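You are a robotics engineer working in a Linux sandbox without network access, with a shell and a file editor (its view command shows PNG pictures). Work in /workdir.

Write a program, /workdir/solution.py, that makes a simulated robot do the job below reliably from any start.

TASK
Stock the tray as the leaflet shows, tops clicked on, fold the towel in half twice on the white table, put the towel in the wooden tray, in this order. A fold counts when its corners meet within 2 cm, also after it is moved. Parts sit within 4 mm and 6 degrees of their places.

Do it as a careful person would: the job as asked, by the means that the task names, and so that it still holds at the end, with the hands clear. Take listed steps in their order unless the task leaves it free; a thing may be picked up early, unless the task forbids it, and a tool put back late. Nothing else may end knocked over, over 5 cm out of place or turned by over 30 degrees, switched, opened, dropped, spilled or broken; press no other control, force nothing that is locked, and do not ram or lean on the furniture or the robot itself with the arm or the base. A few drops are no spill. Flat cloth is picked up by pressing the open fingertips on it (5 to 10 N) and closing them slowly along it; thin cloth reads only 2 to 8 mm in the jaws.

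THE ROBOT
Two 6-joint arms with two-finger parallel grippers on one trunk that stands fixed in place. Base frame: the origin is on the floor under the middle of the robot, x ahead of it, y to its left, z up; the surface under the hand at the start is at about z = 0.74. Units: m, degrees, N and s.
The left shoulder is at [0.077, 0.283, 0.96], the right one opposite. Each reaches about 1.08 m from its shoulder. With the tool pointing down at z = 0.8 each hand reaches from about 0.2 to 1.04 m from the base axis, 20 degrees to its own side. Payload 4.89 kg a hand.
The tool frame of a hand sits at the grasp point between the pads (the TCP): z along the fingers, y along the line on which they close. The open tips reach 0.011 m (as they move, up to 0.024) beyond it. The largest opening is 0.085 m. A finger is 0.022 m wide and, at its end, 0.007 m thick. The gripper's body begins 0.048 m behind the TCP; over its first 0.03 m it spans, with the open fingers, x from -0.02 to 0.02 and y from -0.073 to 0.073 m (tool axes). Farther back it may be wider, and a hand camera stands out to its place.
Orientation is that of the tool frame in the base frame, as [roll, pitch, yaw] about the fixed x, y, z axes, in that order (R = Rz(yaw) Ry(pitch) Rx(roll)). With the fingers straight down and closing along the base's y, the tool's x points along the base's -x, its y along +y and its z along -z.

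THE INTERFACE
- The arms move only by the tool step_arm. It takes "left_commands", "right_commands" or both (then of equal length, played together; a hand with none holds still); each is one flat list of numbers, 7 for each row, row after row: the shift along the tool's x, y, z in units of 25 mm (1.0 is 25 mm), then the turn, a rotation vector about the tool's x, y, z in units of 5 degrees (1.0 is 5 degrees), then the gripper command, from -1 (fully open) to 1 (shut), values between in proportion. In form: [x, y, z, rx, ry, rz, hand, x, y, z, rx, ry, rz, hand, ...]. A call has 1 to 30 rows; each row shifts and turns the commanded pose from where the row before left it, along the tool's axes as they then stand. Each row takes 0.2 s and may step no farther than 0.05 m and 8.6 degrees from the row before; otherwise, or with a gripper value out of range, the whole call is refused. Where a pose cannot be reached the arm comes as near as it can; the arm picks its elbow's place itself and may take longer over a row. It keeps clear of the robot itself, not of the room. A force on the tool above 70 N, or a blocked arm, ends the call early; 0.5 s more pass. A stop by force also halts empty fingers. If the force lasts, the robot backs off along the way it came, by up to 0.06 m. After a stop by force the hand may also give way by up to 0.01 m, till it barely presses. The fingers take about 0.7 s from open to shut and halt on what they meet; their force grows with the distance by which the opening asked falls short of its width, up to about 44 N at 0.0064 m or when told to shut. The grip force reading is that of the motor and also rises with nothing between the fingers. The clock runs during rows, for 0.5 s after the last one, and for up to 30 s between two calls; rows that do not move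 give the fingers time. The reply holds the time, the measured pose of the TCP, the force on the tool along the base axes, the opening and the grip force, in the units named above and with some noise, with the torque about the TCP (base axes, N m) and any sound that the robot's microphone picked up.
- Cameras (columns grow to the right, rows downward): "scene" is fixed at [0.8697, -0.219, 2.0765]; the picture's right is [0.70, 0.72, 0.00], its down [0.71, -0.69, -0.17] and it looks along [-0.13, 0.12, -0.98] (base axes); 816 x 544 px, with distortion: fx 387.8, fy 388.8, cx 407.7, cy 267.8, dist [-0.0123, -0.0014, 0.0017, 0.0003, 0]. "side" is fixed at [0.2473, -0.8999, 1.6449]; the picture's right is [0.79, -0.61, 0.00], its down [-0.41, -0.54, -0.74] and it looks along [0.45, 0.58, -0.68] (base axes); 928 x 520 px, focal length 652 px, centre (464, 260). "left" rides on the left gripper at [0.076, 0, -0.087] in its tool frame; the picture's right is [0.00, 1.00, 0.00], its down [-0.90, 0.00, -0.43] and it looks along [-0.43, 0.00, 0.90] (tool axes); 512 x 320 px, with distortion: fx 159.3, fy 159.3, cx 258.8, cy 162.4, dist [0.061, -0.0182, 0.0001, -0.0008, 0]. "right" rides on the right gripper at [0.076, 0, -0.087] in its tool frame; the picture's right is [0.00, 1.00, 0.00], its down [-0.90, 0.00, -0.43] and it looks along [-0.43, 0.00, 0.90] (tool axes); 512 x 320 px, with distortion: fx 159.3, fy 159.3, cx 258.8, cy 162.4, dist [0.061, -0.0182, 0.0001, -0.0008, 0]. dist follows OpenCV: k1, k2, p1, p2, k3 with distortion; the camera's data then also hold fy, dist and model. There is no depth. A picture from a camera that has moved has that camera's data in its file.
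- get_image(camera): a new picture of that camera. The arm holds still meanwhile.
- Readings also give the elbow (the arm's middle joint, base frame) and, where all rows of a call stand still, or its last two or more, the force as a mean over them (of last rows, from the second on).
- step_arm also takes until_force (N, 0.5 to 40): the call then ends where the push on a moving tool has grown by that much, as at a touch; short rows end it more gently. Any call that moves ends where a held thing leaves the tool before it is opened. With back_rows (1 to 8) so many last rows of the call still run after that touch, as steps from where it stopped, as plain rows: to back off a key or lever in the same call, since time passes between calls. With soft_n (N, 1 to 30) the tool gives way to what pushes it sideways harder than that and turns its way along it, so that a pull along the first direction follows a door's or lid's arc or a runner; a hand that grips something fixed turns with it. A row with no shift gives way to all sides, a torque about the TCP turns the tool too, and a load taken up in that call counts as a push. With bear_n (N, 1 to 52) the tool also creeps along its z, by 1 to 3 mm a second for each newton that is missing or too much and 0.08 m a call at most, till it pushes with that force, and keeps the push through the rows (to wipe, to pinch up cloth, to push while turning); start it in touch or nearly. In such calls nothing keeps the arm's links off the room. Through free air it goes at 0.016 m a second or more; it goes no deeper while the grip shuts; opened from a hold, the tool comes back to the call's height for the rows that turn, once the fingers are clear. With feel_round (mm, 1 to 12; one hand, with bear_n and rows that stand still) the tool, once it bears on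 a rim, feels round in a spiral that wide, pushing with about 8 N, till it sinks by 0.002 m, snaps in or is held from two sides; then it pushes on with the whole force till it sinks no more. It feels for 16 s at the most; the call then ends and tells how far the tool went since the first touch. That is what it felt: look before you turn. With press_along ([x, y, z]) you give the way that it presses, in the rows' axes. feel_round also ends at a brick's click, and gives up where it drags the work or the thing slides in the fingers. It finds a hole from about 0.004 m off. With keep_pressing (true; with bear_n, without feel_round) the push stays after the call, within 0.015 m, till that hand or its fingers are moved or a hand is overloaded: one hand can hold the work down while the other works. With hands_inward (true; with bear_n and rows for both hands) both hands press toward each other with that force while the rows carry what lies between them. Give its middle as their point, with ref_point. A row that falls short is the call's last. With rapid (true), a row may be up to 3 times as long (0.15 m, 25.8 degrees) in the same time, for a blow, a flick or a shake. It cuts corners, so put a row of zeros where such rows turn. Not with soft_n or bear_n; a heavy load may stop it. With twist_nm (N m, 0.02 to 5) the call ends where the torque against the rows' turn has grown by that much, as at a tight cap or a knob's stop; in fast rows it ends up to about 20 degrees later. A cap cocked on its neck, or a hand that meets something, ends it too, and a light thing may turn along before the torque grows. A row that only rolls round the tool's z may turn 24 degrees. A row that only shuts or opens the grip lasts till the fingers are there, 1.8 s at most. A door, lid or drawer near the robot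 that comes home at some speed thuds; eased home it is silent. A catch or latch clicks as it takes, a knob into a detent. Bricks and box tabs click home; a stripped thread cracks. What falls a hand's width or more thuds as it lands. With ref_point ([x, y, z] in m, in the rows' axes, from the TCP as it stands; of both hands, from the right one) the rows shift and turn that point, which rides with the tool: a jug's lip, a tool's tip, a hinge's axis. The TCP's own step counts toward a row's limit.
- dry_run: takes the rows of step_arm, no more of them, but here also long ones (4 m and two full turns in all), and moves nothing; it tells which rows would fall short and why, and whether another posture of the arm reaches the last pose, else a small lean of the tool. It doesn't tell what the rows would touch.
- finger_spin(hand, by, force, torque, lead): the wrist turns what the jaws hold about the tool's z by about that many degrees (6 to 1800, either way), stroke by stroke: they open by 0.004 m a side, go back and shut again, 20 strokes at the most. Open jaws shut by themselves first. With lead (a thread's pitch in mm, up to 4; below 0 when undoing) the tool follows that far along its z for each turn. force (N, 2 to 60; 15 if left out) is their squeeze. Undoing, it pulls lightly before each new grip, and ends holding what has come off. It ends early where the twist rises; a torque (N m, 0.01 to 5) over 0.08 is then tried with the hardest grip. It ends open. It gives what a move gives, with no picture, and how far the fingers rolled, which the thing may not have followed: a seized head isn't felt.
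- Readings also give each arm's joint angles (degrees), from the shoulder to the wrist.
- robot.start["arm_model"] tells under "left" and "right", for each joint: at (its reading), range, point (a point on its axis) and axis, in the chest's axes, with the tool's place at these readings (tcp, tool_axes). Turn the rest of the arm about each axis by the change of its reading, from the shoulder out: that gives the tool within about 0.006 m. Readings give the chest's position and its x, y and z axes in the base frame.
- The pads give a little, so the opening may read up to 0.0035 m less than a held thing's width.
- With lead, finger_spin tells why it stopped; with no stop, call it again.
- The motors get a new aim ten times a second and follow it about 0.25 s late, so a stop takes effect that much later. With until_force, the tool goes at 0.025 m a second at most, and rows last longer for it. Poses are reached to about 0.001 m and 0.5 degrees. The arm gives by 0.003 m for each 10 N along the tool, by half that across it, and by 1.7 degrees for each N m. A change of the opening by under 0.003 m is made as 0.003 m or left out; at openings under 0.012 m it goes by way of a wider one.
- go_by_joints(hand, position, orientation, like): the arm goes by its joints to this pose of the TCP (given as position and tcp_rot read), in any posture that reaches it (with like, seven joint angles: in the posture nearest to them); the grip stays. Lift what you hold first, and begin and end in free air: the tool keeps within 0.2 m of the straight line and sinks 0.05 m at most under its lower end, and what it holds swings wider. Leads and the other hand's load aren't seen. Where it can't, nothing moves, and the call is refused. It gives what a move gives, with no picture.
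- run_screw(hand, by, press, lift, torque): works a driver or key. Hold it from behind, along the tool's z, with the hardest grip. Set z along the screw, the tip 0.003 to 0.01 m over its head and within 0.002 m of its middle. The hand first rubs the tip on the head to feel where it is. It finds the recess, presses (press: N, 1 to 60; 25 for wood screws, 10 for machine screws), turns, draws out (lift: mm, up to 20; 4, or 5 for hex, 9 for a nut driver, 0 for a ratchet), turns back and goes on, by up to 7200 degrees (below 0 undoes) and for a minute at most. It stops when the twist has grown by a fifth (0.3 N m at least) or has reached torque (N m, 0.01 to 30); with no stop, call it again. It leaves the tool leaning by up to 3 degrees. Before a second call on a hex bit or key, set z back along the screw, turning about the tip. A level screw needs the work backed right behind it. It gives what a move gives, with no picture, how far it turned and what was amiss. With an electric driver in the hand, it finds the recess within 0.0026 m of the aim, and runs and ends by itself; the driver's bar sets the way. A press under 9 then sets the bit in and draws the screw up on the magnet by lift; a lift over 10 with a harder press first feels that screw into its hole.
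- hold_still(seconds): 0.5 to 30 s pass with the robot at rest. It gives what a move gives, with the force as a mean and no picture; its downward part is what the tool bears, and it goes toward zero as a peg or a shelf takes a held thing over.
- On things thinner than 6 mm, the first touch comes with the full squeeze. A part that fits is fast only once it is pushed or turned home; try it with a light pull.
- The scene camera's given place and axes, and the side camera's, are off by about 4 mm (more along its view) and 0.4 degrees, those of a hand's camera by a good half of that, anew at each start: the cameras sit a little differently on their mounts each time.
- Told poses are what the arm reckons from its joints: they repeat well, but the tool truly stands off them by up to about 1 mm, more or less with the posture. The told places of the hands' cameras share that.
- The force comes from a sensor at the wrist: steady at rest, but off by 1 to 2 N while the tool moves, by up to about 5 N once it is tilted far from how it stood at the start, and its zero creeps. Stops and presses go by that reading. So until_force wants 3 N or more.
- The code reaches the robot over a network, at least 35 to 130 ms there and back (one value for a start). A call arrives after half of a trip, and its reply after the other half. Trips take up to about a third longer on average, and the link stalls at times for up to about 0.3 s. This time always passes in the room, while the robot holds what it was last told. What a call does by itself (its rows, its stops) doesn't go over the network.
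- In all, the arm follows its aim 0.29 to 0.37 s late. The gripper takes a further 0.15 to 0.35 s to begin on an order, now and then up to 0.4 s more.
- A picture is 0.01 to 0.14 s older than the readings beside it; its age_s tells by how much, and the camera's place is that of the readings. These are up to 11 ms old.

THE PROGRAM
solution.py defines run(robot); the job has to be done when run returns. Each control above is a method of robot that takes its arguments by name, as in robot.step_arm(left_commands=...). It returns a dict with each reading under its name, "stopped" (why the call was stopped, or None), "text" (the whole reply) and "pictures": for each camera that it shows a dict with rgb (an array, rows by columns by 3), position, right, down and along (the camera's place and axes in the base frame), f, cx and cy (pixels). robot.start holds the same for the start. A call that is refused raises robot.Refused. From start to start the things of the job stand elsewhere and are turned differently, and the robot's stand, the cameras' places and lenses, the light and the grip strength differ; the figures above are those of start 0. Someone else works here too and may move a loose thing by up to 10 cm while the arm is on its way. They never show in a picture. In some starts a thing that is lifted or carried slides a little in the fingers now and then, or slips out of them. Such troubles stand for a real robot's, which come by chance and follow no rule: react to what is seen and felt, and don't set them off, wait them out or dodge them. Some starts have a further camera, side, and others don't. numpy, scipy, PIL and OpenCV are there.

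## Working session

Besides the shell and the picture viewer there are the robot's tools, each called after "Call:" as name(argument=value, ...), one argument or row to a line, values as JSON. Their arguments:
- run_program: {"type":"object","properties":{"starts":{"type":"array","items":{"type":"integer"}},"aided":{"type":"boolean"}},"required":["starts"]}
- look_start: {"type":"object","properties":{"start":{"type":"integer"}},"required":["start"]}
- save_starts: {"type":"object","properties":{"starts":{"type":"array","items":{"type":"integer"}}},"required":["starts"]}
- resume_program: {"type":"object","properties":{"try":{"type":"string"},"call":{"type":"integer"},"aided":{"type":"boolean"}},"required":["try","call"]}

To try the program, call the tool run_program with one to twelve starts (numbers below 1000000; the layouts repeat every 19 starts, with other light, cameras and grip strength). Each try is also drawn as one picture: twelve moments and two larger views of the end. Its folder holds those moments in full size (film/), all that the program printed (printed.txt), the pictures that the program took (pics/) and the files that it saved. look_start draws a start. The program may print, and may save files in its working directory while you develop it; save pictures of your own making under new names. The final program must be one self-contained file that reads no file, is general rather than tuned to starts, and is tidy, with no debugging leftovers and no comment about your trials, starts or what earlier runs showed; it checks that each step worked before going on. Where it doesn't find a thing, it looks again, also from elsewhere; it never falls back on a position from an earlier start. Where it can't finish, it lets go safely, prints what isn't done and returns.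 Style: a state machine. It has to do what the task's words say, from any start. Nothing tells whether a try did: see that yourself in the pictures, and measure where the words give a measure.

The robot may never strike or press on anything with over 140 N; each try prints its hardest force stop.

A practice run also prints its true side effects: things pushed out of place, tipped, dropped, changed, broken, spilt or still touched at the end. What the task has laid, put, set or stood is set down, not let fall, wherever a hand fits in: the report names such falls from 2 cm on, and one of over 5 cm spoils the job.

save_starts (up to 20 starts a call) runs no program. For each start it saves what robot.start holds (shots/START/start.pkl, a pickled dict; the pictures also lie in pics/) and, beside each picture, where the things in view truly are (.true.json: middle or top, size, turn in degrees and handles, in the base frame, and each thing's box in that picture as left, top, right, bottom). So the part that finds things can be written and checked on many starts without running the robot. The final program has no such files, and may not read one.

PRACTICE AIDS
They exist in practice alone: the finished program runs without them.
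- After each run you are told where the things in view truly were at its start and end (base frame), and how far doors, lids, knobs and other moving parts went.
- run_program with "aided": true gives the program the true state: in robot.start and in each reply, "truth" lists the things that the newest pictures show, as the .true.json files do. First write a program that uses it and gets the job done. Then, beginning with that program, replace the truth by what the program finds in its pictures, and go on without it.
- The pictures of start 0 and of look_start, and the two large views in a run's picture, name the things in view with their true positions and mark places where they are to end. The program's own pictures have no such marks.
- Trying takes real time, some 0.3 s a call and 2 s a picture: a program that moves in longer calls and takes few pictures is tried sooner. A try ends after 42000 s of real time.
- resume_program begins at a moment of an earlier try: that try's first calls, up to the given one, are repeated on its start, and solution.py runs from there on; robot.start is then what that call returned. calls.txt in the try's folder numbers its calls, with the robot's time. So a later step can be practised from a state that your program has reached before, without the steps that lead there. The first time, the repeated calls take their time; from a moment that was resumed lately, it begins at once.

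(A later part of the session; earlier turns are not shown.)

View /workdir/view/out.png

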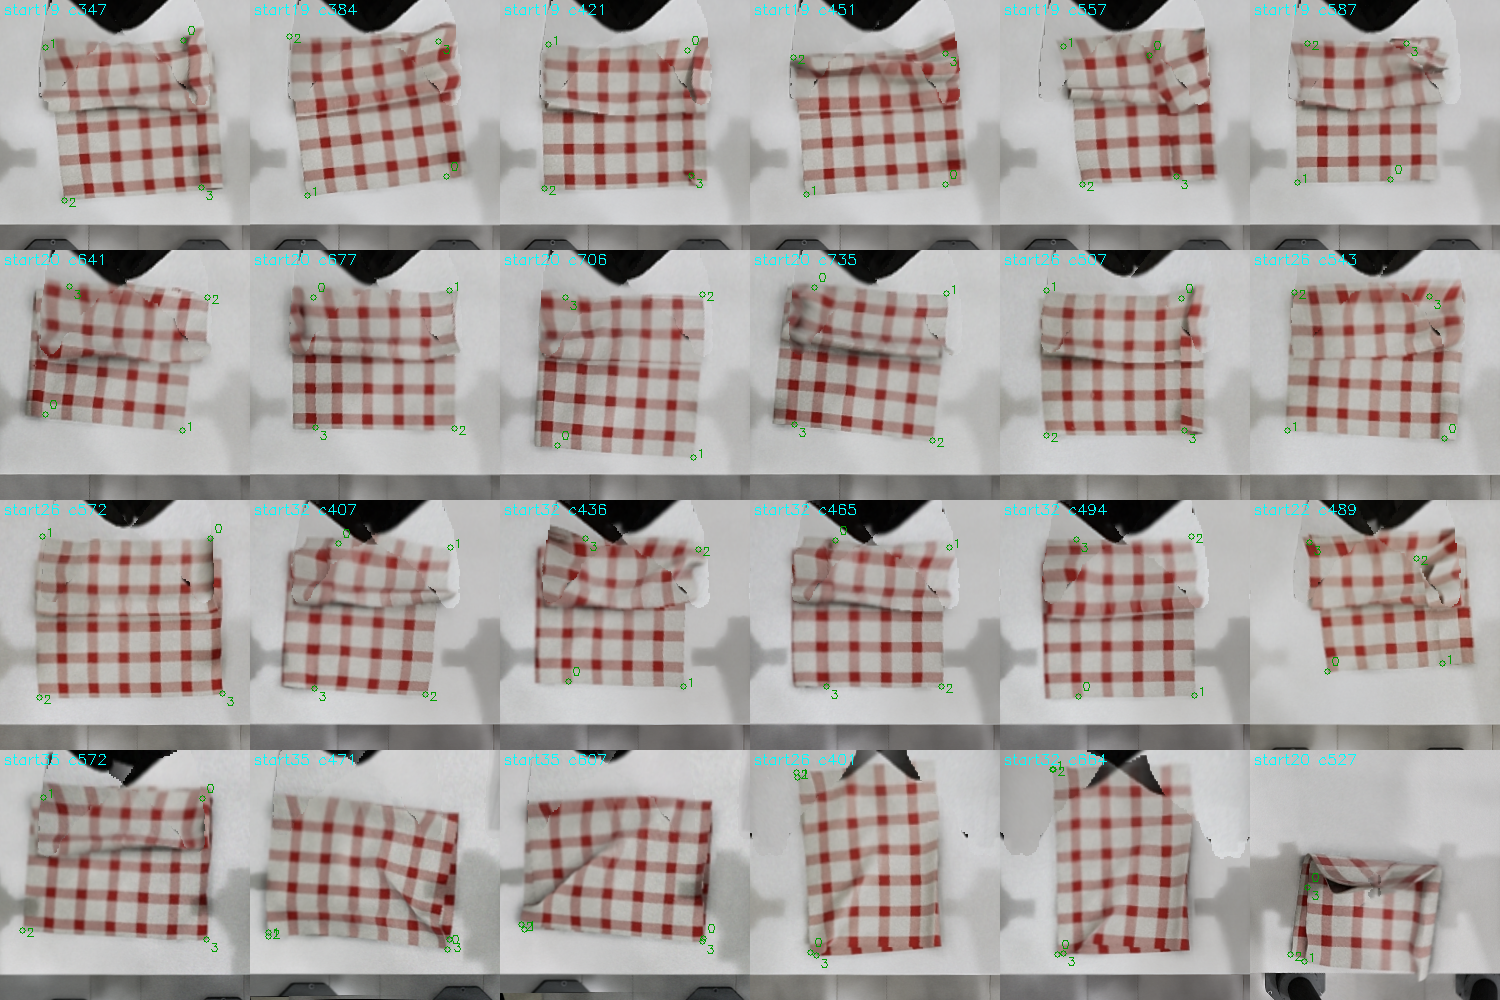

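```bash
cd /workdir && ls dev dev/src && wc -l dev/src/* && cat dev/src/i_towel.py
```

```text
dev:
__pycache__
at.py
build.py
common.py
core.py
crop.py
cv.py
cx.py
ed.py
exp.py
find.py
fits.py
fl.py
flow.py
hb.py
hooks.py
ld.py
le.py
lib.py
lo.py
m2.py
mock.py
mock2.py
mock3.py
mont.py
mounts.pkl
moves.py
parts.py
pv.py
r.py
rng.sh
see.py
sm.py
src
src_old1
src_old2
src_old3
src_old4
src_old5
src_old6
src_old7
t_cal.py
t_chk.py
t_corner.py
t_face.py
t_flat.py
t_hang.py
t_holes.py
t_l.py
t_leaf.py
t_near.py
t_prof.py
t_scene.py
t_stow.py
t_sv.py
t_tip.py
t_way.py
tl.sh
top.py
tr.py
v.py
world.py
x_base.py
x_lib.py
x_t1.py
x_t2.py

dev/src:
a_geometry.py
b_vision.py
c_parts.py
d_room.py
e_worker.py
f_cloth.py
g_clothworker.py
h_stock.py
i_towel.py
z_main.py
   262 dev/src/a_geometry.py
   269 dev/src/b_vision.py
   216 dev/src/c_parts.py
   203 dev/src/d_room.py
   126 dev/src/e_worker.py
   147 dev/src/f_cloth.py
   194 dev/src/g_clothworker.py
   311 dev/src/h_stock.py
   266 dev/src/i_towel.py
    40 dev/src/z_main.py
  2034 total


# ---------------------------------------------------------------- folding the towel

SIZES = [(LONG, SHORT), (SHORT, LONG / 2), (SHORT / 2, LONG / 2)]      # ahead and across, by the number of folds
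MEET, FLAW = 0.014, 400
CREEP = (0.002, -0.006)     # how far held corners come forward as they are let go, by the number of folds
ROUNDS = 5      # reaches for a corner of the hanging towel, before it is laid down and taken anew


class Folder(Stocker):
    """The states that spread the towel, fold it and put it in the tray."""

    def __init__(self, robot):
        super().__init__(robot)
        self.holder, self.rounds, self.turns, self.folds = "left", 0, 0, 0
        self.corners, self.under, self.laid, self.points, self.neat = {}, {}, {}, {}, False

    def axis(self, z):
        return at([max(self.spot(0.14)[0], 0.73), self.spot(0, 0.06)[1]], z)

    def waiting(self, hand):
        return reaching(hand, self.axis(1.15), 0, 0.17)

    def stocked(self):
        self.room.towel = np.zeros((0, 4))
        return self.gather

    def gather(self):
        self.holder, self.rounds = self.pinch_up(), 0
        return self.hang

    def regroup(self):
        """Begins the spreading anew, from where a hand still holds the towel unless that may be by several layers."""
        holders = [hand for hand in HANDS if self.holds(hand)]
        if len(holders) > 1:
            self.rig.grip(holders.pop(), 0.04)
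        self.both(self.lifted(HANDS, 0.95), pace=0.5)
        if holders and (self.folds or self.rounds > ROUNDS):
            self.travel(**{OTHER[holders[0]]: PARKED[OTHER[holders[0]]]})
            self.lay_heap(holders.pop(), self.spot(0.2, 0.04))
        self.holder, self.rounds, self.folds, self.lag = (*holders, "left")[0], 0, 0, {}
        return self.hang if holders else self.gather

    def hang(self):
        """Lets the towel hang from one hand, with the other ready before it."""
        holder, taker = self.holder, OTHER[self.holder]
        up = {hand: within(hand, pose) for hand, pose in self.lifted(HANDS, 1.1).items()}
        self.both(up, {holder: leaning(holder, self.axis(HANG_Z[holder])), taker: self.waiting(taker)}, openings={taker: OPEN}, pace=0.6, rest=3)
        if not self.holds(holder):
            raise Trouble("the towel fell from the jaws")
        return self.take_tip

    def swings(self, hand, end):
        """The ways from which the hand can come at the end of the hanging towel."""
        able, holding = [], whole_arm(OTHER[hand], self.rig.pose(OTHER[hand]))
        for swing in range(-40, 31, 10):
            poses = [reaching(hand, end + rise * UP, swing, back, pitch) for rise, back, pitch in ((0.03, 0.13, 77), (-0.04, 0.11, 90), (0, 0, 90))]
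            if self.room.clearance(hand, poses, hand_spheres(OPEN)) > 0.04 and min(between(whole_arm(hand, pose), holding) for pose in poses) > 0.05:
                able.append(swing)
        if not able:
            raise Trouble("the end of the hanging towel is out of reach")
        return able

    def take_tip(self):
        """The free hand rises round the lowest end of the hanging towel, which is a corner, and takes it."""
        rig, holder, taker = self.rig, self.holder, OTHER[self.holder]
        top, views = self.tip(holder), []
        self.rounds += 1
        if self.rounds > ROUNDS or not self.holds(holder):
            raise Trouble("no corner of the towel could be taken")
        end, _ = lowest_end([self.view(taker)], top)
        end = at(top, 1.27 if end is None else max(end[2], 1.0))
        able = self.swings(taker, end)
        swings = able[-1], able[len(able) // 2], able[0]
        for swing in swings:
            rig.go(taker, reaching(taker, end + 0.03 * UP, swing, 0.13), rest=2)
            views.append(self.view(taker))
        end, widths = lowest_end(views, top)
        if end is not None and apart(end, top) < 0.12:
            swing = min(self.swings(taker, end), key=lambda swing: abs(swing - swings[np.argmin(widths)]))
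            rig.go(taker, reaching(taker, end - 0.04 * UP, swing, 0.11, 90), reaching(taker, end - 0.04 * UP, swing, 0.004, 90), pace=0.7)
            rig.go(taker, reaching(taker, end + 0.018 * UP, swing, 0.004, 90), pace=0.25, rest=1)
            rig.play({taker: [rig.pose(taker)] * 6}, {taker: [0.06, 0.04, 0.02, 0, 0, 0]})
            if self.holds(taker):
                return self.lay_diagonal if top[2] - end[2] > 0.41 else self.swap
            rig.grip(taker, OPEN)
            rig.go(taker, reaching(taker, end - 0.03 * UP, swing, 0.11, 90), pace=0.7)
        yaw = azimuth(holder, top) + (0, 65, -65)[self.rounds % 3]
        self.both({holder: leaning(holder, self.axis(HANG_Z[holder]), yaw), taker: self.waiting(taker)}, pace=0.6, rest=4)
        return self.take_tip

    def swap(self):
        """The hand that held the towel leaves it to the other one."""
        holder, taker = self.holder, OTHER[self.holder]
        self.carry({hand: tipped(self.axis(1.16 if hand == holder else 1.26) + 0.09 * SIDE[hand] * LEFT,
                                 tool(-25 * SIDE[hand], 45)) for hand in HANDS}, pace=0.6)
        self.rig.grip(holder, OPEN)
        self.holder = taker
        return self.hang

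    def lay_diagonal(self):
        """Stretches the towel between two opposite corners and lays it down, the other two trailing."""
        self.grips, self.lines, self.lag = TIP_GRIPS, {hand: self.spot(0, 0.06 + 0.19 * SIDE[hand])[1] for hand in HANDS}, {}
        self.carry(self.stage(0.1, 0.4, 90), pace=0.5, rest=1)
        if self.stretch(np.hypot(LONG, SHORT)) < 0.425:
            return self.swap
        self.lines = {hand: y - 0.02 * SIDE[hand] for hand, y in self.lines.items()}
        self.drape(0.24, 0.09)
        return self.take_flap

    def take_flap(self):
        """One hand lets go and takes the trailing corner that shares a short edge with the other hand's."""
        rig, middle = self.rig, (self.tip("left") + self.tip("right")) / 2
        outward = {hand: 180 - 12 * SIDE[hand] for hand in HANDS}
        cloths = {hand: Cloth(self.view(hand), at(middle + [-0.14, 0.12 * SIDE[hand], 0], TABLE_Z + 0.002), 0.12) for hand in HANDS}
        tips = {hand: cloth.extreme(outward[hand]) for hand, cloth in cloths.items() if cloth.there or not cloths[OTHER[hand]].there}
        side = min(tips, key=lambda hand: tips[hand][0])
        hand, inward = OTHER[side], -heading(outward[side])
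        self.carry(self.stage(0.29, 0.03, 90), pace=0.3)
        rig.grip(hand, 0.04, rows=2)
        for opening in (0.038, 0.05):
            cloth = self.cloths({hand: tips[side] - 0.03 * SIDE[side] * LEFT}, 0.1)[hand]
            corner = cloth.corner(outward[side])
            point = (corner.point + 0.008 * inward if corner.neat else cloth.extreme(outward[side])) + 0.71 * opening * inward
            if self.pinch(hand, point, 78 * SIDE[side], opening, 0.015):
                self.holder = side
                return self.spread
        raise Trouble("the towel's third corner did not come up in the jaws")

    def spread(self):
        """Lays the towel out from the two corners of a short edge; the hand that has its corner by the very tip lags behind."""
        self.lines = {hand: self.spot(0, 0.08 * SIDE[hand] + 0.035 * SIDE[self.holder])[1] for hand in HANDS}
        self.lag = {self.holder: 0.06}
        self.carry(self.lifted(HANDS, 0.92), self.stage(0.1, LONG + 0.09, 90), pace=0.5, rest=1)
        if not 0.16 < self.stretch(SHORT + 0.03) < SHORT + 0.015:
            raise Trouble("the hands do not hold a short edge of the towel")
        self.drape(LONG + 0.01, 0.03)
        self.draw_back()
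        self.turns = 0
        return self.leave_flat

    def draw_back(self):
        """Draws up what still hangs over the table's edge, then holds the towel's end over its near half."""
        half = SIZES[self.folds][0] / 2 - 0.015
        rises = [(0.255, 0.07)] if self.folds else [(0.3, 0.08), (0.31, 0.245), (0.31, 0.19)]
        self.carry(*(self.stage(*place, 90) for place in rises + [(0.04 + 0.75 * half, 0.8 * half)]), pace=0.35, rest=2)

    def leave_flat(self):
        """Lays the held end down, pointing away, so that the near end can be taken."""
        self.carry(self.stage(0.2, 0.075, 90), self.stage(0.27, 0.012, 102), pace=0.35)
        self.let_slide([0.025, 0, 0.025])
        return self.take_edge

    def near_places(self):
        """Where the towel's near corners should lie."""
        return {hand: self.spot(0.03, SIZES[self.folds][1] / 2 * SIDE[hand], 0.001 + 0.003 * self.folds) for hand in HANDS}

    def near_corners(self, cloths):
        """The towel's near corners, and whether the edge between them lies flat."""
        corners = {hand: (cloth.stacked if self.folds else cloth.corner)(OUTWARD[hand]) for hand, cloth in cloths.items()}
        gap = apart(corners["left"].point, corners["right"].point)
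        neat = all(corner.neat for corner in corners.values()) and abs(gap - SIZES[self.folds][1]) < (0.02 if self.folds else 0.012)
        if self.folds == 1 and not neat or not 0.18 < gap < SHORT + 0.04:
            raise Trouble("the towel's near edge does not lie as it should")
        return corners, neat

    def take_edge(self):
        """Brings the near edge over the table's edge and takes its corners by their faces."""
        self.corners, self.neat = self.near_corners(self.cloths(self.near_places()))
        self.turns += 1
        if self.turns > 4:
            raise Trouble("the towel does not come to lie flat")

        def find(cloth, hand):
            if not self.folds and not self.corners[hand].neat:
                return cloth.extreme(180 - 30 * SIDE[hand])
            seen = cloth.outline(OUTWARD[hand])
            return seen if self.folds else min(seen + 0.003 * AHEAD, cloth.flattened(OUTWARD[hand], seen, self.corners[hand].pattern), key=lambda p: p[0])

        points = {hand: corner.point for hand, corner in self.corners.items()}
        gap, overhang = apart(*points.values()), 0.019 if self.folds else 0.016
        self.points = self.bring_out(points, {hand: self.spot(-overhang, gap / 2 * SIDE[hand], p[2] - TABLE_Z) for hand, p in points.items()}, find)
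        if self.scoop({hand: p[1] - 0.022 * SIDE[hand] for hand, p in self.points.items()}):
            return self.stow if self.folds == 2 else self.lay_out
        self.let_slide(-0.04 * AHEAD)
        return self.take_edge

    def lay_out(self):
        """Turns the towel over, which draws its other end flat."""
        long, wide = SIZES[self.folds]
        self.carry(self.stage(0.0, 0.1, 70), self.stage(0.02, 0.25, 90), self.stage(0.0, long + 0.04, 90), pace=0.5)
        self.stretch(wide)
        self.drape(long - 0.02, 0.012)
        if self.neat:
            return self.fold_over
        self.draw_back()
        return self.leave_flat

    def fold_over(self):
        """The held corners are brought back onto the near ones."""
        half, places = SIZES[self.folds][0] / 2 - 0.015, self.near_places()
        held = {hand: Cloth(self.view(hand), at(self.tip(hand), places[hand][2])).beyond(SIDE[hand], self.tip(hand), self.corners[hand].pattern[::-1])
                for hand in HANDS}
        self.draw_back()
        self.under, neat = self.near_corners({hand: Cloth(self.view(hand), places[hand]) for hand in HANDS})
        if not neat:
            return self.leave_flat
        across = np.mean([self.under[hand].point[1] - held[hand][1] - self.lines[hand] for hand in HANDS])
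        self.lines = {hand: y + across for hand, y in self.lines.items()}
        ahead = {hand: self.under[hand].point[0] + held[hand][0] + CREEP[self.folds] - self.spot(0)[0] for hand in HANDS}
        self.carry(*({hand: self.stage(ahead[hand] + more, height, dip)[hand] for hand in HANDS}
                     for more, height, dip in ((0.54 * half, 0.75 * half, 75), (0.15 * half, 0.42 * half, 60), (0, 0.014 + 0.003 * self.folds, self.dip))),
                   pace=0.3, rest=1)
        self.let_slide(-0.045 * AHEAD)
        return self.check_fold

    def check_fold(self):
        """The corners that were laid have to lie flat and on those under them."""
        for hand, cloth in self.cloths({hand: corner.point + 0.003 * UP for hand, corner in self.under.items()}).items():
            self.laid[hand] = cloth.uppermost(OUTWARD[hand], cloth.outline(OUTWARD[hand]), self.corners[hand].pattern)
        if any(apart(corner.point, self.under[hand].point) > MEET or corner.flaw > FLAW for hand, corner in self.laid.items()):
            raise Trouble("the corners of the fold do not meet")
        self.folds, self.turns = self.folds + 1, 0
        return self.turn_round if self.folds == 1 else self.take_edge

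    def turn_round(self):
        """Turns the once folded towel a quarter round on the table, under the fingertips of both hands."""
        left, right = (self.laid[hand].point for hand in HANDS)
        skew = bearing(left - right) - 90
        middle = (left + right) / 2 + LONG / 4 * heading(skew)
        self.press_on({hand: middle + SIDE[hand] * turn(UP, skew) @ [-0.07, 0.107, 0] for hand in HANDS}, 45)
        poses, shift, stages = {hand: self.rig.pose(hand) for hand in HANDS}, at(self.spot(0.18) - middle, 0), []
        for share in np.linspace(0, 1, 13)[1:]:
            T = turn(UP, -share * (90 + skew))
            stages.append({hand: (middle + shift * min(2.5 * share, 1) + T @ (p - middle), T @ R) for hand, (p, R) in poses.items()})
        self.both(*stages, pace=0.4, bear_n=4, rest=1)
        return self.take_edge

    def stow(self):
        """Carries the towel to the tray and lays it in, its folded edge first, then draws it straight."""
        goal, hang, floor = self.room.hollow(), SHORT / 2 - 0.02, TRAY_FLOOR - TABLE_Z
        far = goal[0] - self.spot(0)[0] + HOLLOW[0] / 2 - 0.012
        self.carry(self.stage(0.02, 0.09, 60), self.stage(far - 0.05, 0.19, 75), pace=0.4)
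        self.lines = {hand: y + goal[1] - np.mean([p[1] for p in self.points.values()]) for hand, y in self.lines.items()}
        self.carry(self.stage(far - 0.05, 0.19, 75), self.stage(far, 0.17, 75), pace=0.4, rest=3)
        self.carry(*(self.stage(far - (hang + 0.01) * np.cos(a), floor + 0.014 + (hang - 0.014) * np.sin(a), 64 + 11 * np.sin(a))
                     for a in np.radians([90, 70, 50, 25, 0])), pace=0.25, rest=1)
        self.let_slide([-0.032, 0, 0.003])
        return self.check_tray

    def check_tray(self):
        """The towel has to lie in the tray's compartment, no larger than it was folded, its uppermost corners on the others."""
        self.both(self.lifted(HANDS, 0.9), pace=0.6)
        self.rig.go("left", PARKED["left"])
        cloth = self.cloths({"right": self.room.hollow() + [-0.04, 0, 0.008]})["right"]
        corners = {hand: cloth.outline(OUTWARD[hand]) for hand in HANDS}
        size = np.diff(np.percentile(cloth.points, [0.2, 99.8], axis=0), axis=0)[0]
        if np.percentile(self.room.in_hollow(cloth.points @ np.eye(2, 3)), 0.2) < -0.006 or np.abs(size - SIZES[2]).max() > 0.03:
            raise Trouble("the towel does not lie folded in the tray")
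        if any(apart(cloth.uppermost(OUTWARD[hand], p, self.laid[hand].pattern).point, p) > MEET + 0.004 for hand, p in corners.items()):
            raise Trouble("the towel's corners have come apart in the tray")
        return self.finish

    def finish(self):
        self.travel(OPEN, **PARKED)
```

```bash
cd /workdir && cat dev/src/g_clothworker.py dev/src/f_cloth.py
```

```text
# ---------------------------------------------------------------- handling the towel

OUTWARD = {"left": 135, "right": 225}
HANG_Z = {"left": 1.58, "right": 1.53}


def level_grip(swing, camera):
    """Fingers ahead, swung to the left by swing, one over the other; camera: 1 if it is on their left, else -1."""
    return turn(UP, swing) @ np.c_[camera * LEFT, camera * UP, AHEAD]


def upright_grip(yaw, lean):
    """The grip that has the fingers down, with this yaw and leaning to the left, when it is dipped by 90 degrees."""
    return turn(LEFT, -90) @ turn(AHEAD, lean) @ tool(yaw)


TIP_GRIPS = {hand: upright_grip(-50 * SIDE[hand], -12 * SIDE[hand]) for hand in HANDS}


def tipped(point, R, opening=0.0):
    """The pose in which the tip of the lower finger is at the point."""
    return point + R[:, 1] * np.sign(R[2, 1]) * opening / 2 - R[:, 2] * tip_reach(opening), R


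def reaching(hand, point, swing, back=0.0, pitch=77):
    """The pose with nearly level fingers that stands back from a point."""
    R = tool(azimuth(hand, point) + (swing - 10) * SIDE[hand], pitch)
    return point - back * R[:, 2], R


class ClothWorker(Worker):
    """The moves that the towel needs. They are made in the free lane between the tray and the holder."""

    def __init__(self, robot):
        super().__init__(robot)
        self.grips, self.lines, self.lag, self.dip, self.pinches = {}, {}, {}, 50, 0

    def spot(self, ahead, across=0.0, height=0.0):
        """A point given from the middle of the lane at the table's front edge."""
        room = self.room
        middle = room.tray[1] + TRAY[1] / 2 + 0.24
        return np.array([room.table[0] - TABLE[0] / 2 + ahead, middle + across, TABLE_Z + height])

    def holds(self, hand):
        return self.rig.opening[hand] == 0 and self.rig.width(hand) > 0.0003

    def tip(self, hand):
        p, R = self.rig.pose(hand)
        return p + R[:, 2] * tip_reach(0)

    def both(self, *stages, **options):
        """Moves the hands together through stages, each a pose for every moving hand."""
        return self.rig.move({hand: [stage[hand] for stage in stages] for hand in stages[0]}, **options)

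    def carry(self, *stages, **options):
        stopped = self.both(*stages, **options)
        if stopped or not all(self.holds(hand) for hand in stages[0]):
            raise Trouble(f"the towel got away on its way ({stopped})")

    def lifted(self, hands, z):
        return {hand: raised(self.rig.pose(hand), max(z - self.rig.pose(hand)[0][2], 0)) for hand in hands}

    def cloths(self, points, reach=0.2):
        """Looks straight down on the towel round a point with each hand."""
        aside = max(0.34 - apart(*points.values()), 0) / 2 if len(points) > 1 else 0.0
        self.both(self.lifted(points, 0.86),
                  {hand: leaning(hand, at(p + [CAMERA[0], aside * SIDE[hand], 0], 0.94), 0) for hand, p in points.items()}, rest=1)
        return {hand: Cloth(self.view(hand), p, reach) for hand, p in points.items()}

    def pinch(self, hand, point, yaw, opening, top):
        """Presses the open fingertips on cloth that lies no higher than top, and closes them along it."""
        rig = self.rig
        p, R = leaning(hand, at(point, TABLE_Z + 0.08), yaw)
        pose = at(point, TABLE_Z + 0.011 * abs(R[2, 0]) + opening / 2 * abs(R[2, 1])) - R[:, 2] * tip_reach(opening), R
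        self.both(self.lifted([hand], 0.86), {hand: raised(pose, top + 0.04)}, {hand: raised(pose, top)}, openings={hand: opening}, rest=1)
        rig.go(hand, raised(pose, -0.004), pace=0.08, until_force=4)
        rig.play({hand: [rig.pose(hand)] * 11}, {hand: np.r_[opening, np.linspace(opening, 0, 8), 0, 0]}, bear_n=7, press_along=(-R[2]).tolist())
        return self.holds(hand)

    def pinch_up(self):
        """Pinches the towel, wherever and however it lies. Returns the hand that has it."""
        room = self.room
        self.travel(OPEN, **{hand: self.safe(hand, self.spot(0.2, 0.22 * SIDE[hand], 0.3)) for hand in HANDS})
        chart = Chart(room.table - TABLE / 2, room.table + TABLE / 2, 0.004)
        mask = towel_mask(chart, [self.view(camera) for camera in (*HANDS, "scene")], TABLE_Z + 0.02)
        for part in room.loose:
            mask &= ~chart.near(part.middle(), 0.04)
        depth = cv2.distanceTransform(np.pad(np.uint8(mask), 1), cv2.DIST_L2, 3)[1:-1, 1:-1] * chart.step
        self.pinches += 1
        for (level, xy), twist in product(chart.peaks(depth, 12, 0.03), ((-50, 0, 50)[self.pinches % 3], 0)):
            for hand in sorted(HANDS, key=lambda hand: -SIDE[hand] * (xy[1] - self.spot(0, -0.17)[1])):
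                yaw, opening = azimuth(hand, xy) + twist, 0.07 if twist and level > 0.045 else 0.05
                poses = [leaning(hand, at(xy, z), yaw) for z in (0.89, TRAY_TOP + 0.03)]
                if level > 0.02 and room.clearance(hand, poses, hand_spheres(opening), towel=False) > 0.005:
                    self.travel(**{hand: poses[0], OTHER[hand]: PARKED[OTHER[hand]]})
                    if not self.pinch(hand, xy, yaw, opening, 0.06):
                        raise Trouble("the towel did not come up in the jaws")
                    return hand
        raise Trouble("no place is seen at which the towel can be taken")

    def lay_heap(self, hand, point):
        """Lets the towel that hangs from a hand sink onto this point, and lets go of it."""
        high = leaning(hand, at(point, 1.33))
        self.rig.go(hand, within(hand, self.lifted([hand], 1.33)[hand]), high, pace=0.4, rest=4)
        self.rig.go(hand, leaning(hand, at(point, 0.85)), pace=0.35)
        self.rig.grip(hand, 0.05)
        self.rig.shift(hand, 0.06 * UP)

    def press_on(self, points, yaw=0):
        """Sets shut fingertips on the cloth at these points."""
        poses = {hand: tipped(p, turn(UP, yaw) @ turn(AHEAD, -12 * SIDE[hand]) @ tool()) for hand, p in points.items()}
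        self.both(self.lifted(points, 0.83), *({hand: raised(pose, z) for hand, pose in poses.items()} for z in (0.05, 0.012)),
                  openings=dict.fromkeys(points, 0.0), rest=1)
        self.both({hand: raised(pose, -0.01) for hand, pose in poses.items()}, pace=0.06, until_force=3)
        self.rig.play({hand: [self.rig.pose(hand)] * 5 for hand in points}, bear_n=4)

    def slide(self, points, goals):
        """Slides the towel so that its near corners go from points to goals."""
        self.press_on({hand: p + [0.055, -0.035 * SIDE[hand], 0] for hand, p in points.items()})
        self.both({hand: (self.rig.pose(hand)[0] + at(goals[hand] - p, 0), self.rig.pose(hand)[1]) for hand, p in points.items()},
                  pace=0.25, bear_n=4, rest=1)

    def bring_out(self, points, goals, find):
        """Slides the near corners over the table's edge. Returns where find(cloth, hand) then sees them."""
        for _ in range(4):
            self.slide(points, goals)
            points = {hand: find(cloth, hand) for hand, cloth in self.cloths(goals).items()}
            if all((np.abs(p - goals[hand])[:2] < [0.004, 0.015]).all() for hand, p in points.items()):
                return points
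        raise Trouble("the towel does not slide to the table's edge")

    def stage(self, ahead, height, dip, opening=0.0):
        """The poses with the lower fingertips at this place, each hand on its line, with its grip and its lag along the cloth,
        dipped as far as it can be."""
        back = -unit([max(ahead, 0), 0, height])
        points = {hand: self.spot(ahead, 0, height) * [1, 0, 1] + self.lines[hand] * LEFT + self.lag.get(hand, 0) * back for hand in HANDS}
        options = [{hand: tipped(points[hand], turn(LEFT, dip + change) @ grip, opening) for hand, grip in self.grips.items()}
                   for change in sorted(range(-45, 25, 3), key=abs)]
        return next((poses for poses in options if all(posture(hand, pose, 32, 159) for hand, pose in poses.items())), options[0])

    def approach(self, lines):
        """Chooses the flattest grips with which the hands get under the table's edge on these lines. Returns the stages that lead there."""
        self.lines, self.lag = lines, {}
        for self.dip, swing in product((50, 54, 58, 62), (15, 8, 0) if lines["left"] - lines["right"] > 0.22 else (15,)):
            self.grips = {hand: level_grip(-swing * SIDE[hand], SIDE[hand]) for hand in HANDS}
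            stages = [self.lifted(HANDS, 0.86)] + [self.stage(ahead, height, self.dip + more, OPEN)
                                                   for ahead, height, more in ((-0.04, 0.07, 10), (-0.04, 0, 0), (-0.036, -0.033, 0))]
            if self.rig.reaches(stages):
                return stages
        raise Trouble("the table's edge is out of reach")

    def scoop(self, lines):
        """Takes cloth that stands over the table's edge by its faces, from below. Returns whether each hand has it."""
        stages, face = self.approach(lines), -0.005

        def stage(ahead, height, opening=OPEN):
            return self.stage(ahead, height, self.dip, opening)

        if self.both(*stages[:3], openings=dict.fromkeys(HANDS, OPEN), rest=1) or self.both(stages[3], stage(face - 0.008, -0.033), pace=0.3):
            raise Trouble("the hands did not get under the table's edge")
        if self.both(stage(face, -0.033), pace=0.05, until_force=4):
            face -= 0.006
            self.both(stage(face, -0.033))
        self.both(stage(face, 0.009), stage(0.005, 0.011), pace=0.15)
        widths = np.r_[np.linspace(OPEN, 0, 8)[1:], 0, 0]
        self.rig.play({hand: [stage(0.005, 0.011, w)[hand] for w in widths] for hand in HANDS}, dict.fromkeys(HANDS, widths))
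        return all(self.holds(hand) for hand in HANDS)

    def let_slide(self, away):
        """Raises the upper fingers and draws the lower ones from under the cloth."""
        rig, widths = self.rig, np.array([0.01, 0.02, 0.03, 0.03])
        rig.play({hand: [tipped(self.tip(hand), rig.pose(hand)[1], w) for w in (0, *widths[:-1])] for hand in HANDS}, dict.fromkeys(HANDS, widths))
        self.both({hand: (rig.pose(hand)[0] + away, rig.pose(hand)[1]) for hand in HANDS}, pace=0.25)

    def stretch(self, most):
        """Draws the hands apart till the cloth between them is just straight. Returns how far apart they are then."""
        rig = self.rig

        def spread(gap):
            more = (gap - apart(self.tip("left"), self.tip("right"))) / 2
            return {hand: (rig.pose(hand)[0] + more * SIDE[hand] * LEFT, rig.pose(hand)[1]) for hand in HANDS}

        self.both(spread(most), pace=0.08, until_force=3)
        self.carry(spread(apart(self.tip("left"), self.tip("right")) - 0.004), pace=0.1)
        self.lines = {hand: self.tip(hand)[1] for hand in HANDS}
        return self.lines["left"] - self.lines["right"]

    def drape(self, hang, height):
        """Lowers the hanging towel before the table's edge and draws it over the edge, till the hands are far out at this height."""
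        self.carry(self.stage(-0.035, hang + 0.06, 90), pace=0.4, rest=3)
        self.carry(self.stage(-0.035, 0.18, 90), self.stage(0.07, 0.14, 90), self.stage(0.2, height + 0.03, 90), self.stage(0.285, height, 90),
                   pace=0.33, rest=1)


# ---------------------------------------------------------------- seeing the towel

LONG, SHORT, CHECK = 0.44, 0.293, 0.0493
LONG_MARGINS, SHORT_MARGINS = (0.0075, 0.039), (0.015, 0.0305)     # from an edge to the first stripe along it
PATTERNS = [(a, b)[::order] for a in LONG_MARGINS for b in SHORT_MARGINS for order in (1, -1)]


def redness(colours):
    """0 off the towel's stripes, 0.05 to 0.2 on them and more than twice that where they cross."""
    r, g, b = np.moveaxis(colours, -1, 0)
    not_wood = ramp((g - b) / (np.maximum(r - b, 0) + 0.02), 0.36, 0.24) * ramp((g - b) / (r + g + 0.03), 0.12, 0.08) * ramp(r, 0.12, 0.2)
    return np.float32((r - g) / (r + g + 0.03) * ramp(r - g, 0.02, 0.05) * not_wood)


def largest(mask, link):
    """The largest patch of a mask, its pieces linked over the kernel link."""
    count, labels, stats, _ = cv2.connectedComponentsWithStats(cv2.dilate(np.uint8(mask), link))
    return mask & (labels == 1 + stats[1:, cv2.CC_STAT_AREA].argmax()) if count > 1 else mask


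def edge_ways(outward):
    """The ways out over the two edges of a corner that points toward this bearing."""
    return np.array([heading(outward + a)[:2] for a in (-45, 45)])


@dataclass
class Corner:
    point: np.ndarray
    pattern: tuple      # the margins at the edges to the right and to the left of the way in which it points
    flaw: float         # the area (mm2) on which the stripes are not as on a flat corner

    @property
    def neat(self):
        return self.flaw < 50


class Cloth:
    """The towel as a view sees it lying round a point."""

    def __init__(self, view, point, reach=0.2):
        self.chart, self.z = Chart(point - reach, point + reach, 0.001), point[2]
        colours, self.seen = self.chart.draw(view, self.z)
        self.red = redness(colours) * self.seen
        stripes = largest(cv2.morphologyEx(np.uint8(self.red > 0.055), cv2.MORPH_OPEN, self.chart.disc(0.002)) > 0, self.chart.disc(0.004))
        smooth, ring = cv2.GaussianBlur(self.red, (0, 0), 1.2), cv2.circle(np.zeros((51, 51), np.uint8), (25, 25), 25, 1)
        _, _, stats, middles = cv2.connectedComponentsWithStats(np.uint8(stripes & (smooth > np.clip(1.7 * cv2.dilate(smooth, ring), 0.1, 0.33))))
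        self.crossings = self.chart.low + middles[1:][stats[1:, cv2.CC_STAT_AREA] > 70, ::-1] * self.chart.step
        self.points = self.chart.xy[stripes]
        self.there = len(self.points) > 150

    def extreme(self, outward):
        """The red point that stands out farthest toward this bearing."""
        if not self.there:
            raise Trouble("the towel is not where it should be")
        return at(self.points[np.argsort(self.points @ heading(outward)[:2])[-12:]].mean(0), self.z)

    def outline(self, outward):
        """The corner of all that is red, for cloth that lies about square to the table."""
        near = self.points[np.linalg.norm(self.points - self.extreme(outward)[:2], axis=1) < 0.065]
        signs = np.sign(heading(outward)[:2])
        return at(np.sort(near * signs, axis=0)[-10:].mean(0) * signs, self.z)

    def crossing(self, near):
        if not len(self.crossings):
            raise Trouble("the towel's checks are not to be seen")
        return self.crossings[np.linalg.norm(self.crossings - near, axis=1).argmin()]

    def fit(self, crossing, outward, pattern, border):
        """The corner of this pattern beyond a crossing. border: the width that is to be bare round it."""
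        ways = edge_ways(outward)
        steps = np.array([crossing - self.crossing(crossing - CHECK * way) for way in ways]) / CHECK
        if np.linalg.norm(steps - ways, axis=1).max() > 0.5 or min(pattern) < 0:
            return Corner(self.extreme(outward), pattern, np.inf)
        point = crossing + pattern @ unit(steps)
        inside = np.stack(np.meshgrid(*[np.arange(-border, a + CHECK + 0.008, 0.001) for a in pattern]), -1)
        off = np.abs((inside - pattern + CHECK / 2) % CHECK - CHECK / 2).min(-1)
        places = crossing + (pattern - inside) @ steps
        red, seen = self.chart.read(self.red, places), self.chart.read(self.seen, places) > 0.5
        stripe, bare = (off < 0.005) & (inside.min(-1) > 0.003), (off > 0.0115) | (inside.min(-1) < -0.003)
        wrong = stripe & seen & (red < 0.025) | bare & (red > 0.1)
        return Corner(at(point, self.z), pattern, np.count_nonzero(wrong))

    def corner(self, outward):
        """The corner of a single layer that points toward this bearing."""
        crossing = self.crossing(1000 * heading(outward)[:2])
        best = min((self.fit(crossing, outward, pattern, 0.02) for pattern in PATTERNS), key=lambda corner: corner.flaw)
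        return best if best.neat else Corner(self.extreme(180 + (outward - 180) * 2 / 3), best.pattern, best.flaw)

    def stacked(self, outward):
        """The corner of several layers that points toward this bearing. Its stripes may be five times as flawed."""
        point, ways = self.outline(outward), edge_ways(outward)
        crossing = self.crossing(point[:2] - 0.037 * ways.sum(0))
        pattern = tuple(ways @ (point[:2] - crossing))
        corner = self.fit(crossing, outward, pattern, 0.02)
        return Corner(point, pattern, corner.flaw / 5)

    def uppermost(self, outward, near, pattern):
        """The corner of the uppermost layer, which has this pattern and lies near that point."""
        return self.fit(self.crossing(near[:2] - pattern @ edge_ways(outward)), outward, pattern, 0.0)

    def skew(self, near):
        """By how many degrees the stripes near a point are turned from the base's axes."""
        close = self.crossings[np.linalg.norm(self.crossings - near[:2], axis=1) < 0.125] @ [1, 1j]
        steps = (close[:, None] - close).ravel()
        return np.degrees(np.angle(np.sum(steps[np.abs(np.abs(steps) - CHECK) < 0.006] ** 4))) / 4

    def flattened(self, outward, near, pattern):
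        """Where a corner that droops or is held up near that point would lie flat, told from the crossings well inside it."""
        ways = edge_ways(outward + self.skew(near))
        inner = near[:2] - (np.array(pattern) + CHECK) @ ways
        close = self.crossings[np.linalg.norm(self.crossings - self.crossing(inner), axis=1) < 0.08]
        return near + at(np.median(((close - inner) @ ways.T + CHECK / 2) % CHECK - CHECK / 2, axis=0) @ ways, 0)

    def beyond(self, side, tip, pattern):
        """How far the corner that is held at tip reaches beyond it, ahead and to the left, along the stripes."""
        axes = turn(UP, self.skew(tip))
        ahead = (self.flattened(45 * side, at(tip + [0.025, 0.015 * side, 0], self.z), pattern) - tip) @ axes[:, 0]
        along, across = ((self.points - tip[:2]) @ axes[:2, :2]).T
        return ahead, side * np.sort(side * across[(along > -0.1) & (along < -0.025)])[-20:].mean()


def hanging(view, top):
    """The rays to the stripes of the cloth that hangs from top, and where they pass its plumb line; None if it is not seen."""
    red = cv2.morphologyEx(np.uint8((redness(view.rgb / view.white) > 0.07) * view.free), cv2.MORPH_OPEN, np.ones((2, 2)))
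    rays, ahead = view.rays(np.dstack(np.indices(red.shape, float)[::-1])), at(top - view.position, 0)
    points = view.position + rays * (ahead @ ahead / np.maximum(rays @ ahead, 1e-6))[..., None]
    cloth = largest((red > 0) & (np.linalg.norm((points - top)[..., :2], axis=-1) < 0.13) & (points[..., 2] > top[2] - 0.55), np.ones((25, 25)))
    return points[cloth] if np.count_nonzero(cloth) > 100 else None


def lowest_end(views, top):
    """Where the stripes of the cloth that hangs from top end, and how wide each view sees it just above."""
    rows, ends, widths = list(0.05 * np.c_[np.eye(2), top[:2]]), [], []
    for view in views:
        points = hanging(view, top)
        if points is None:
            return None, []
        end = points[np.argsort(points[:, 2])[:15]].mean(0)
        across = unit(np.cross(UP, end - view.position))
        rows.append([*across[:2], across @ end])
        ends.append(end)
        widths.append(np.ptp(points[points[:, 2] < end[2] + 0.03] @ across))
    xy = np.linalg.lstsq(np.array(rows)[:, :2], np.array(rows)[:, 2], rcond=None)[0]
    heights = [v.position[2] + (end - v.position)[2] * apart(xy, v.position) / apart(end, v.position) for v, end in zip(views, ends)]
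    return at(xy, np.median(heights)), widths
```

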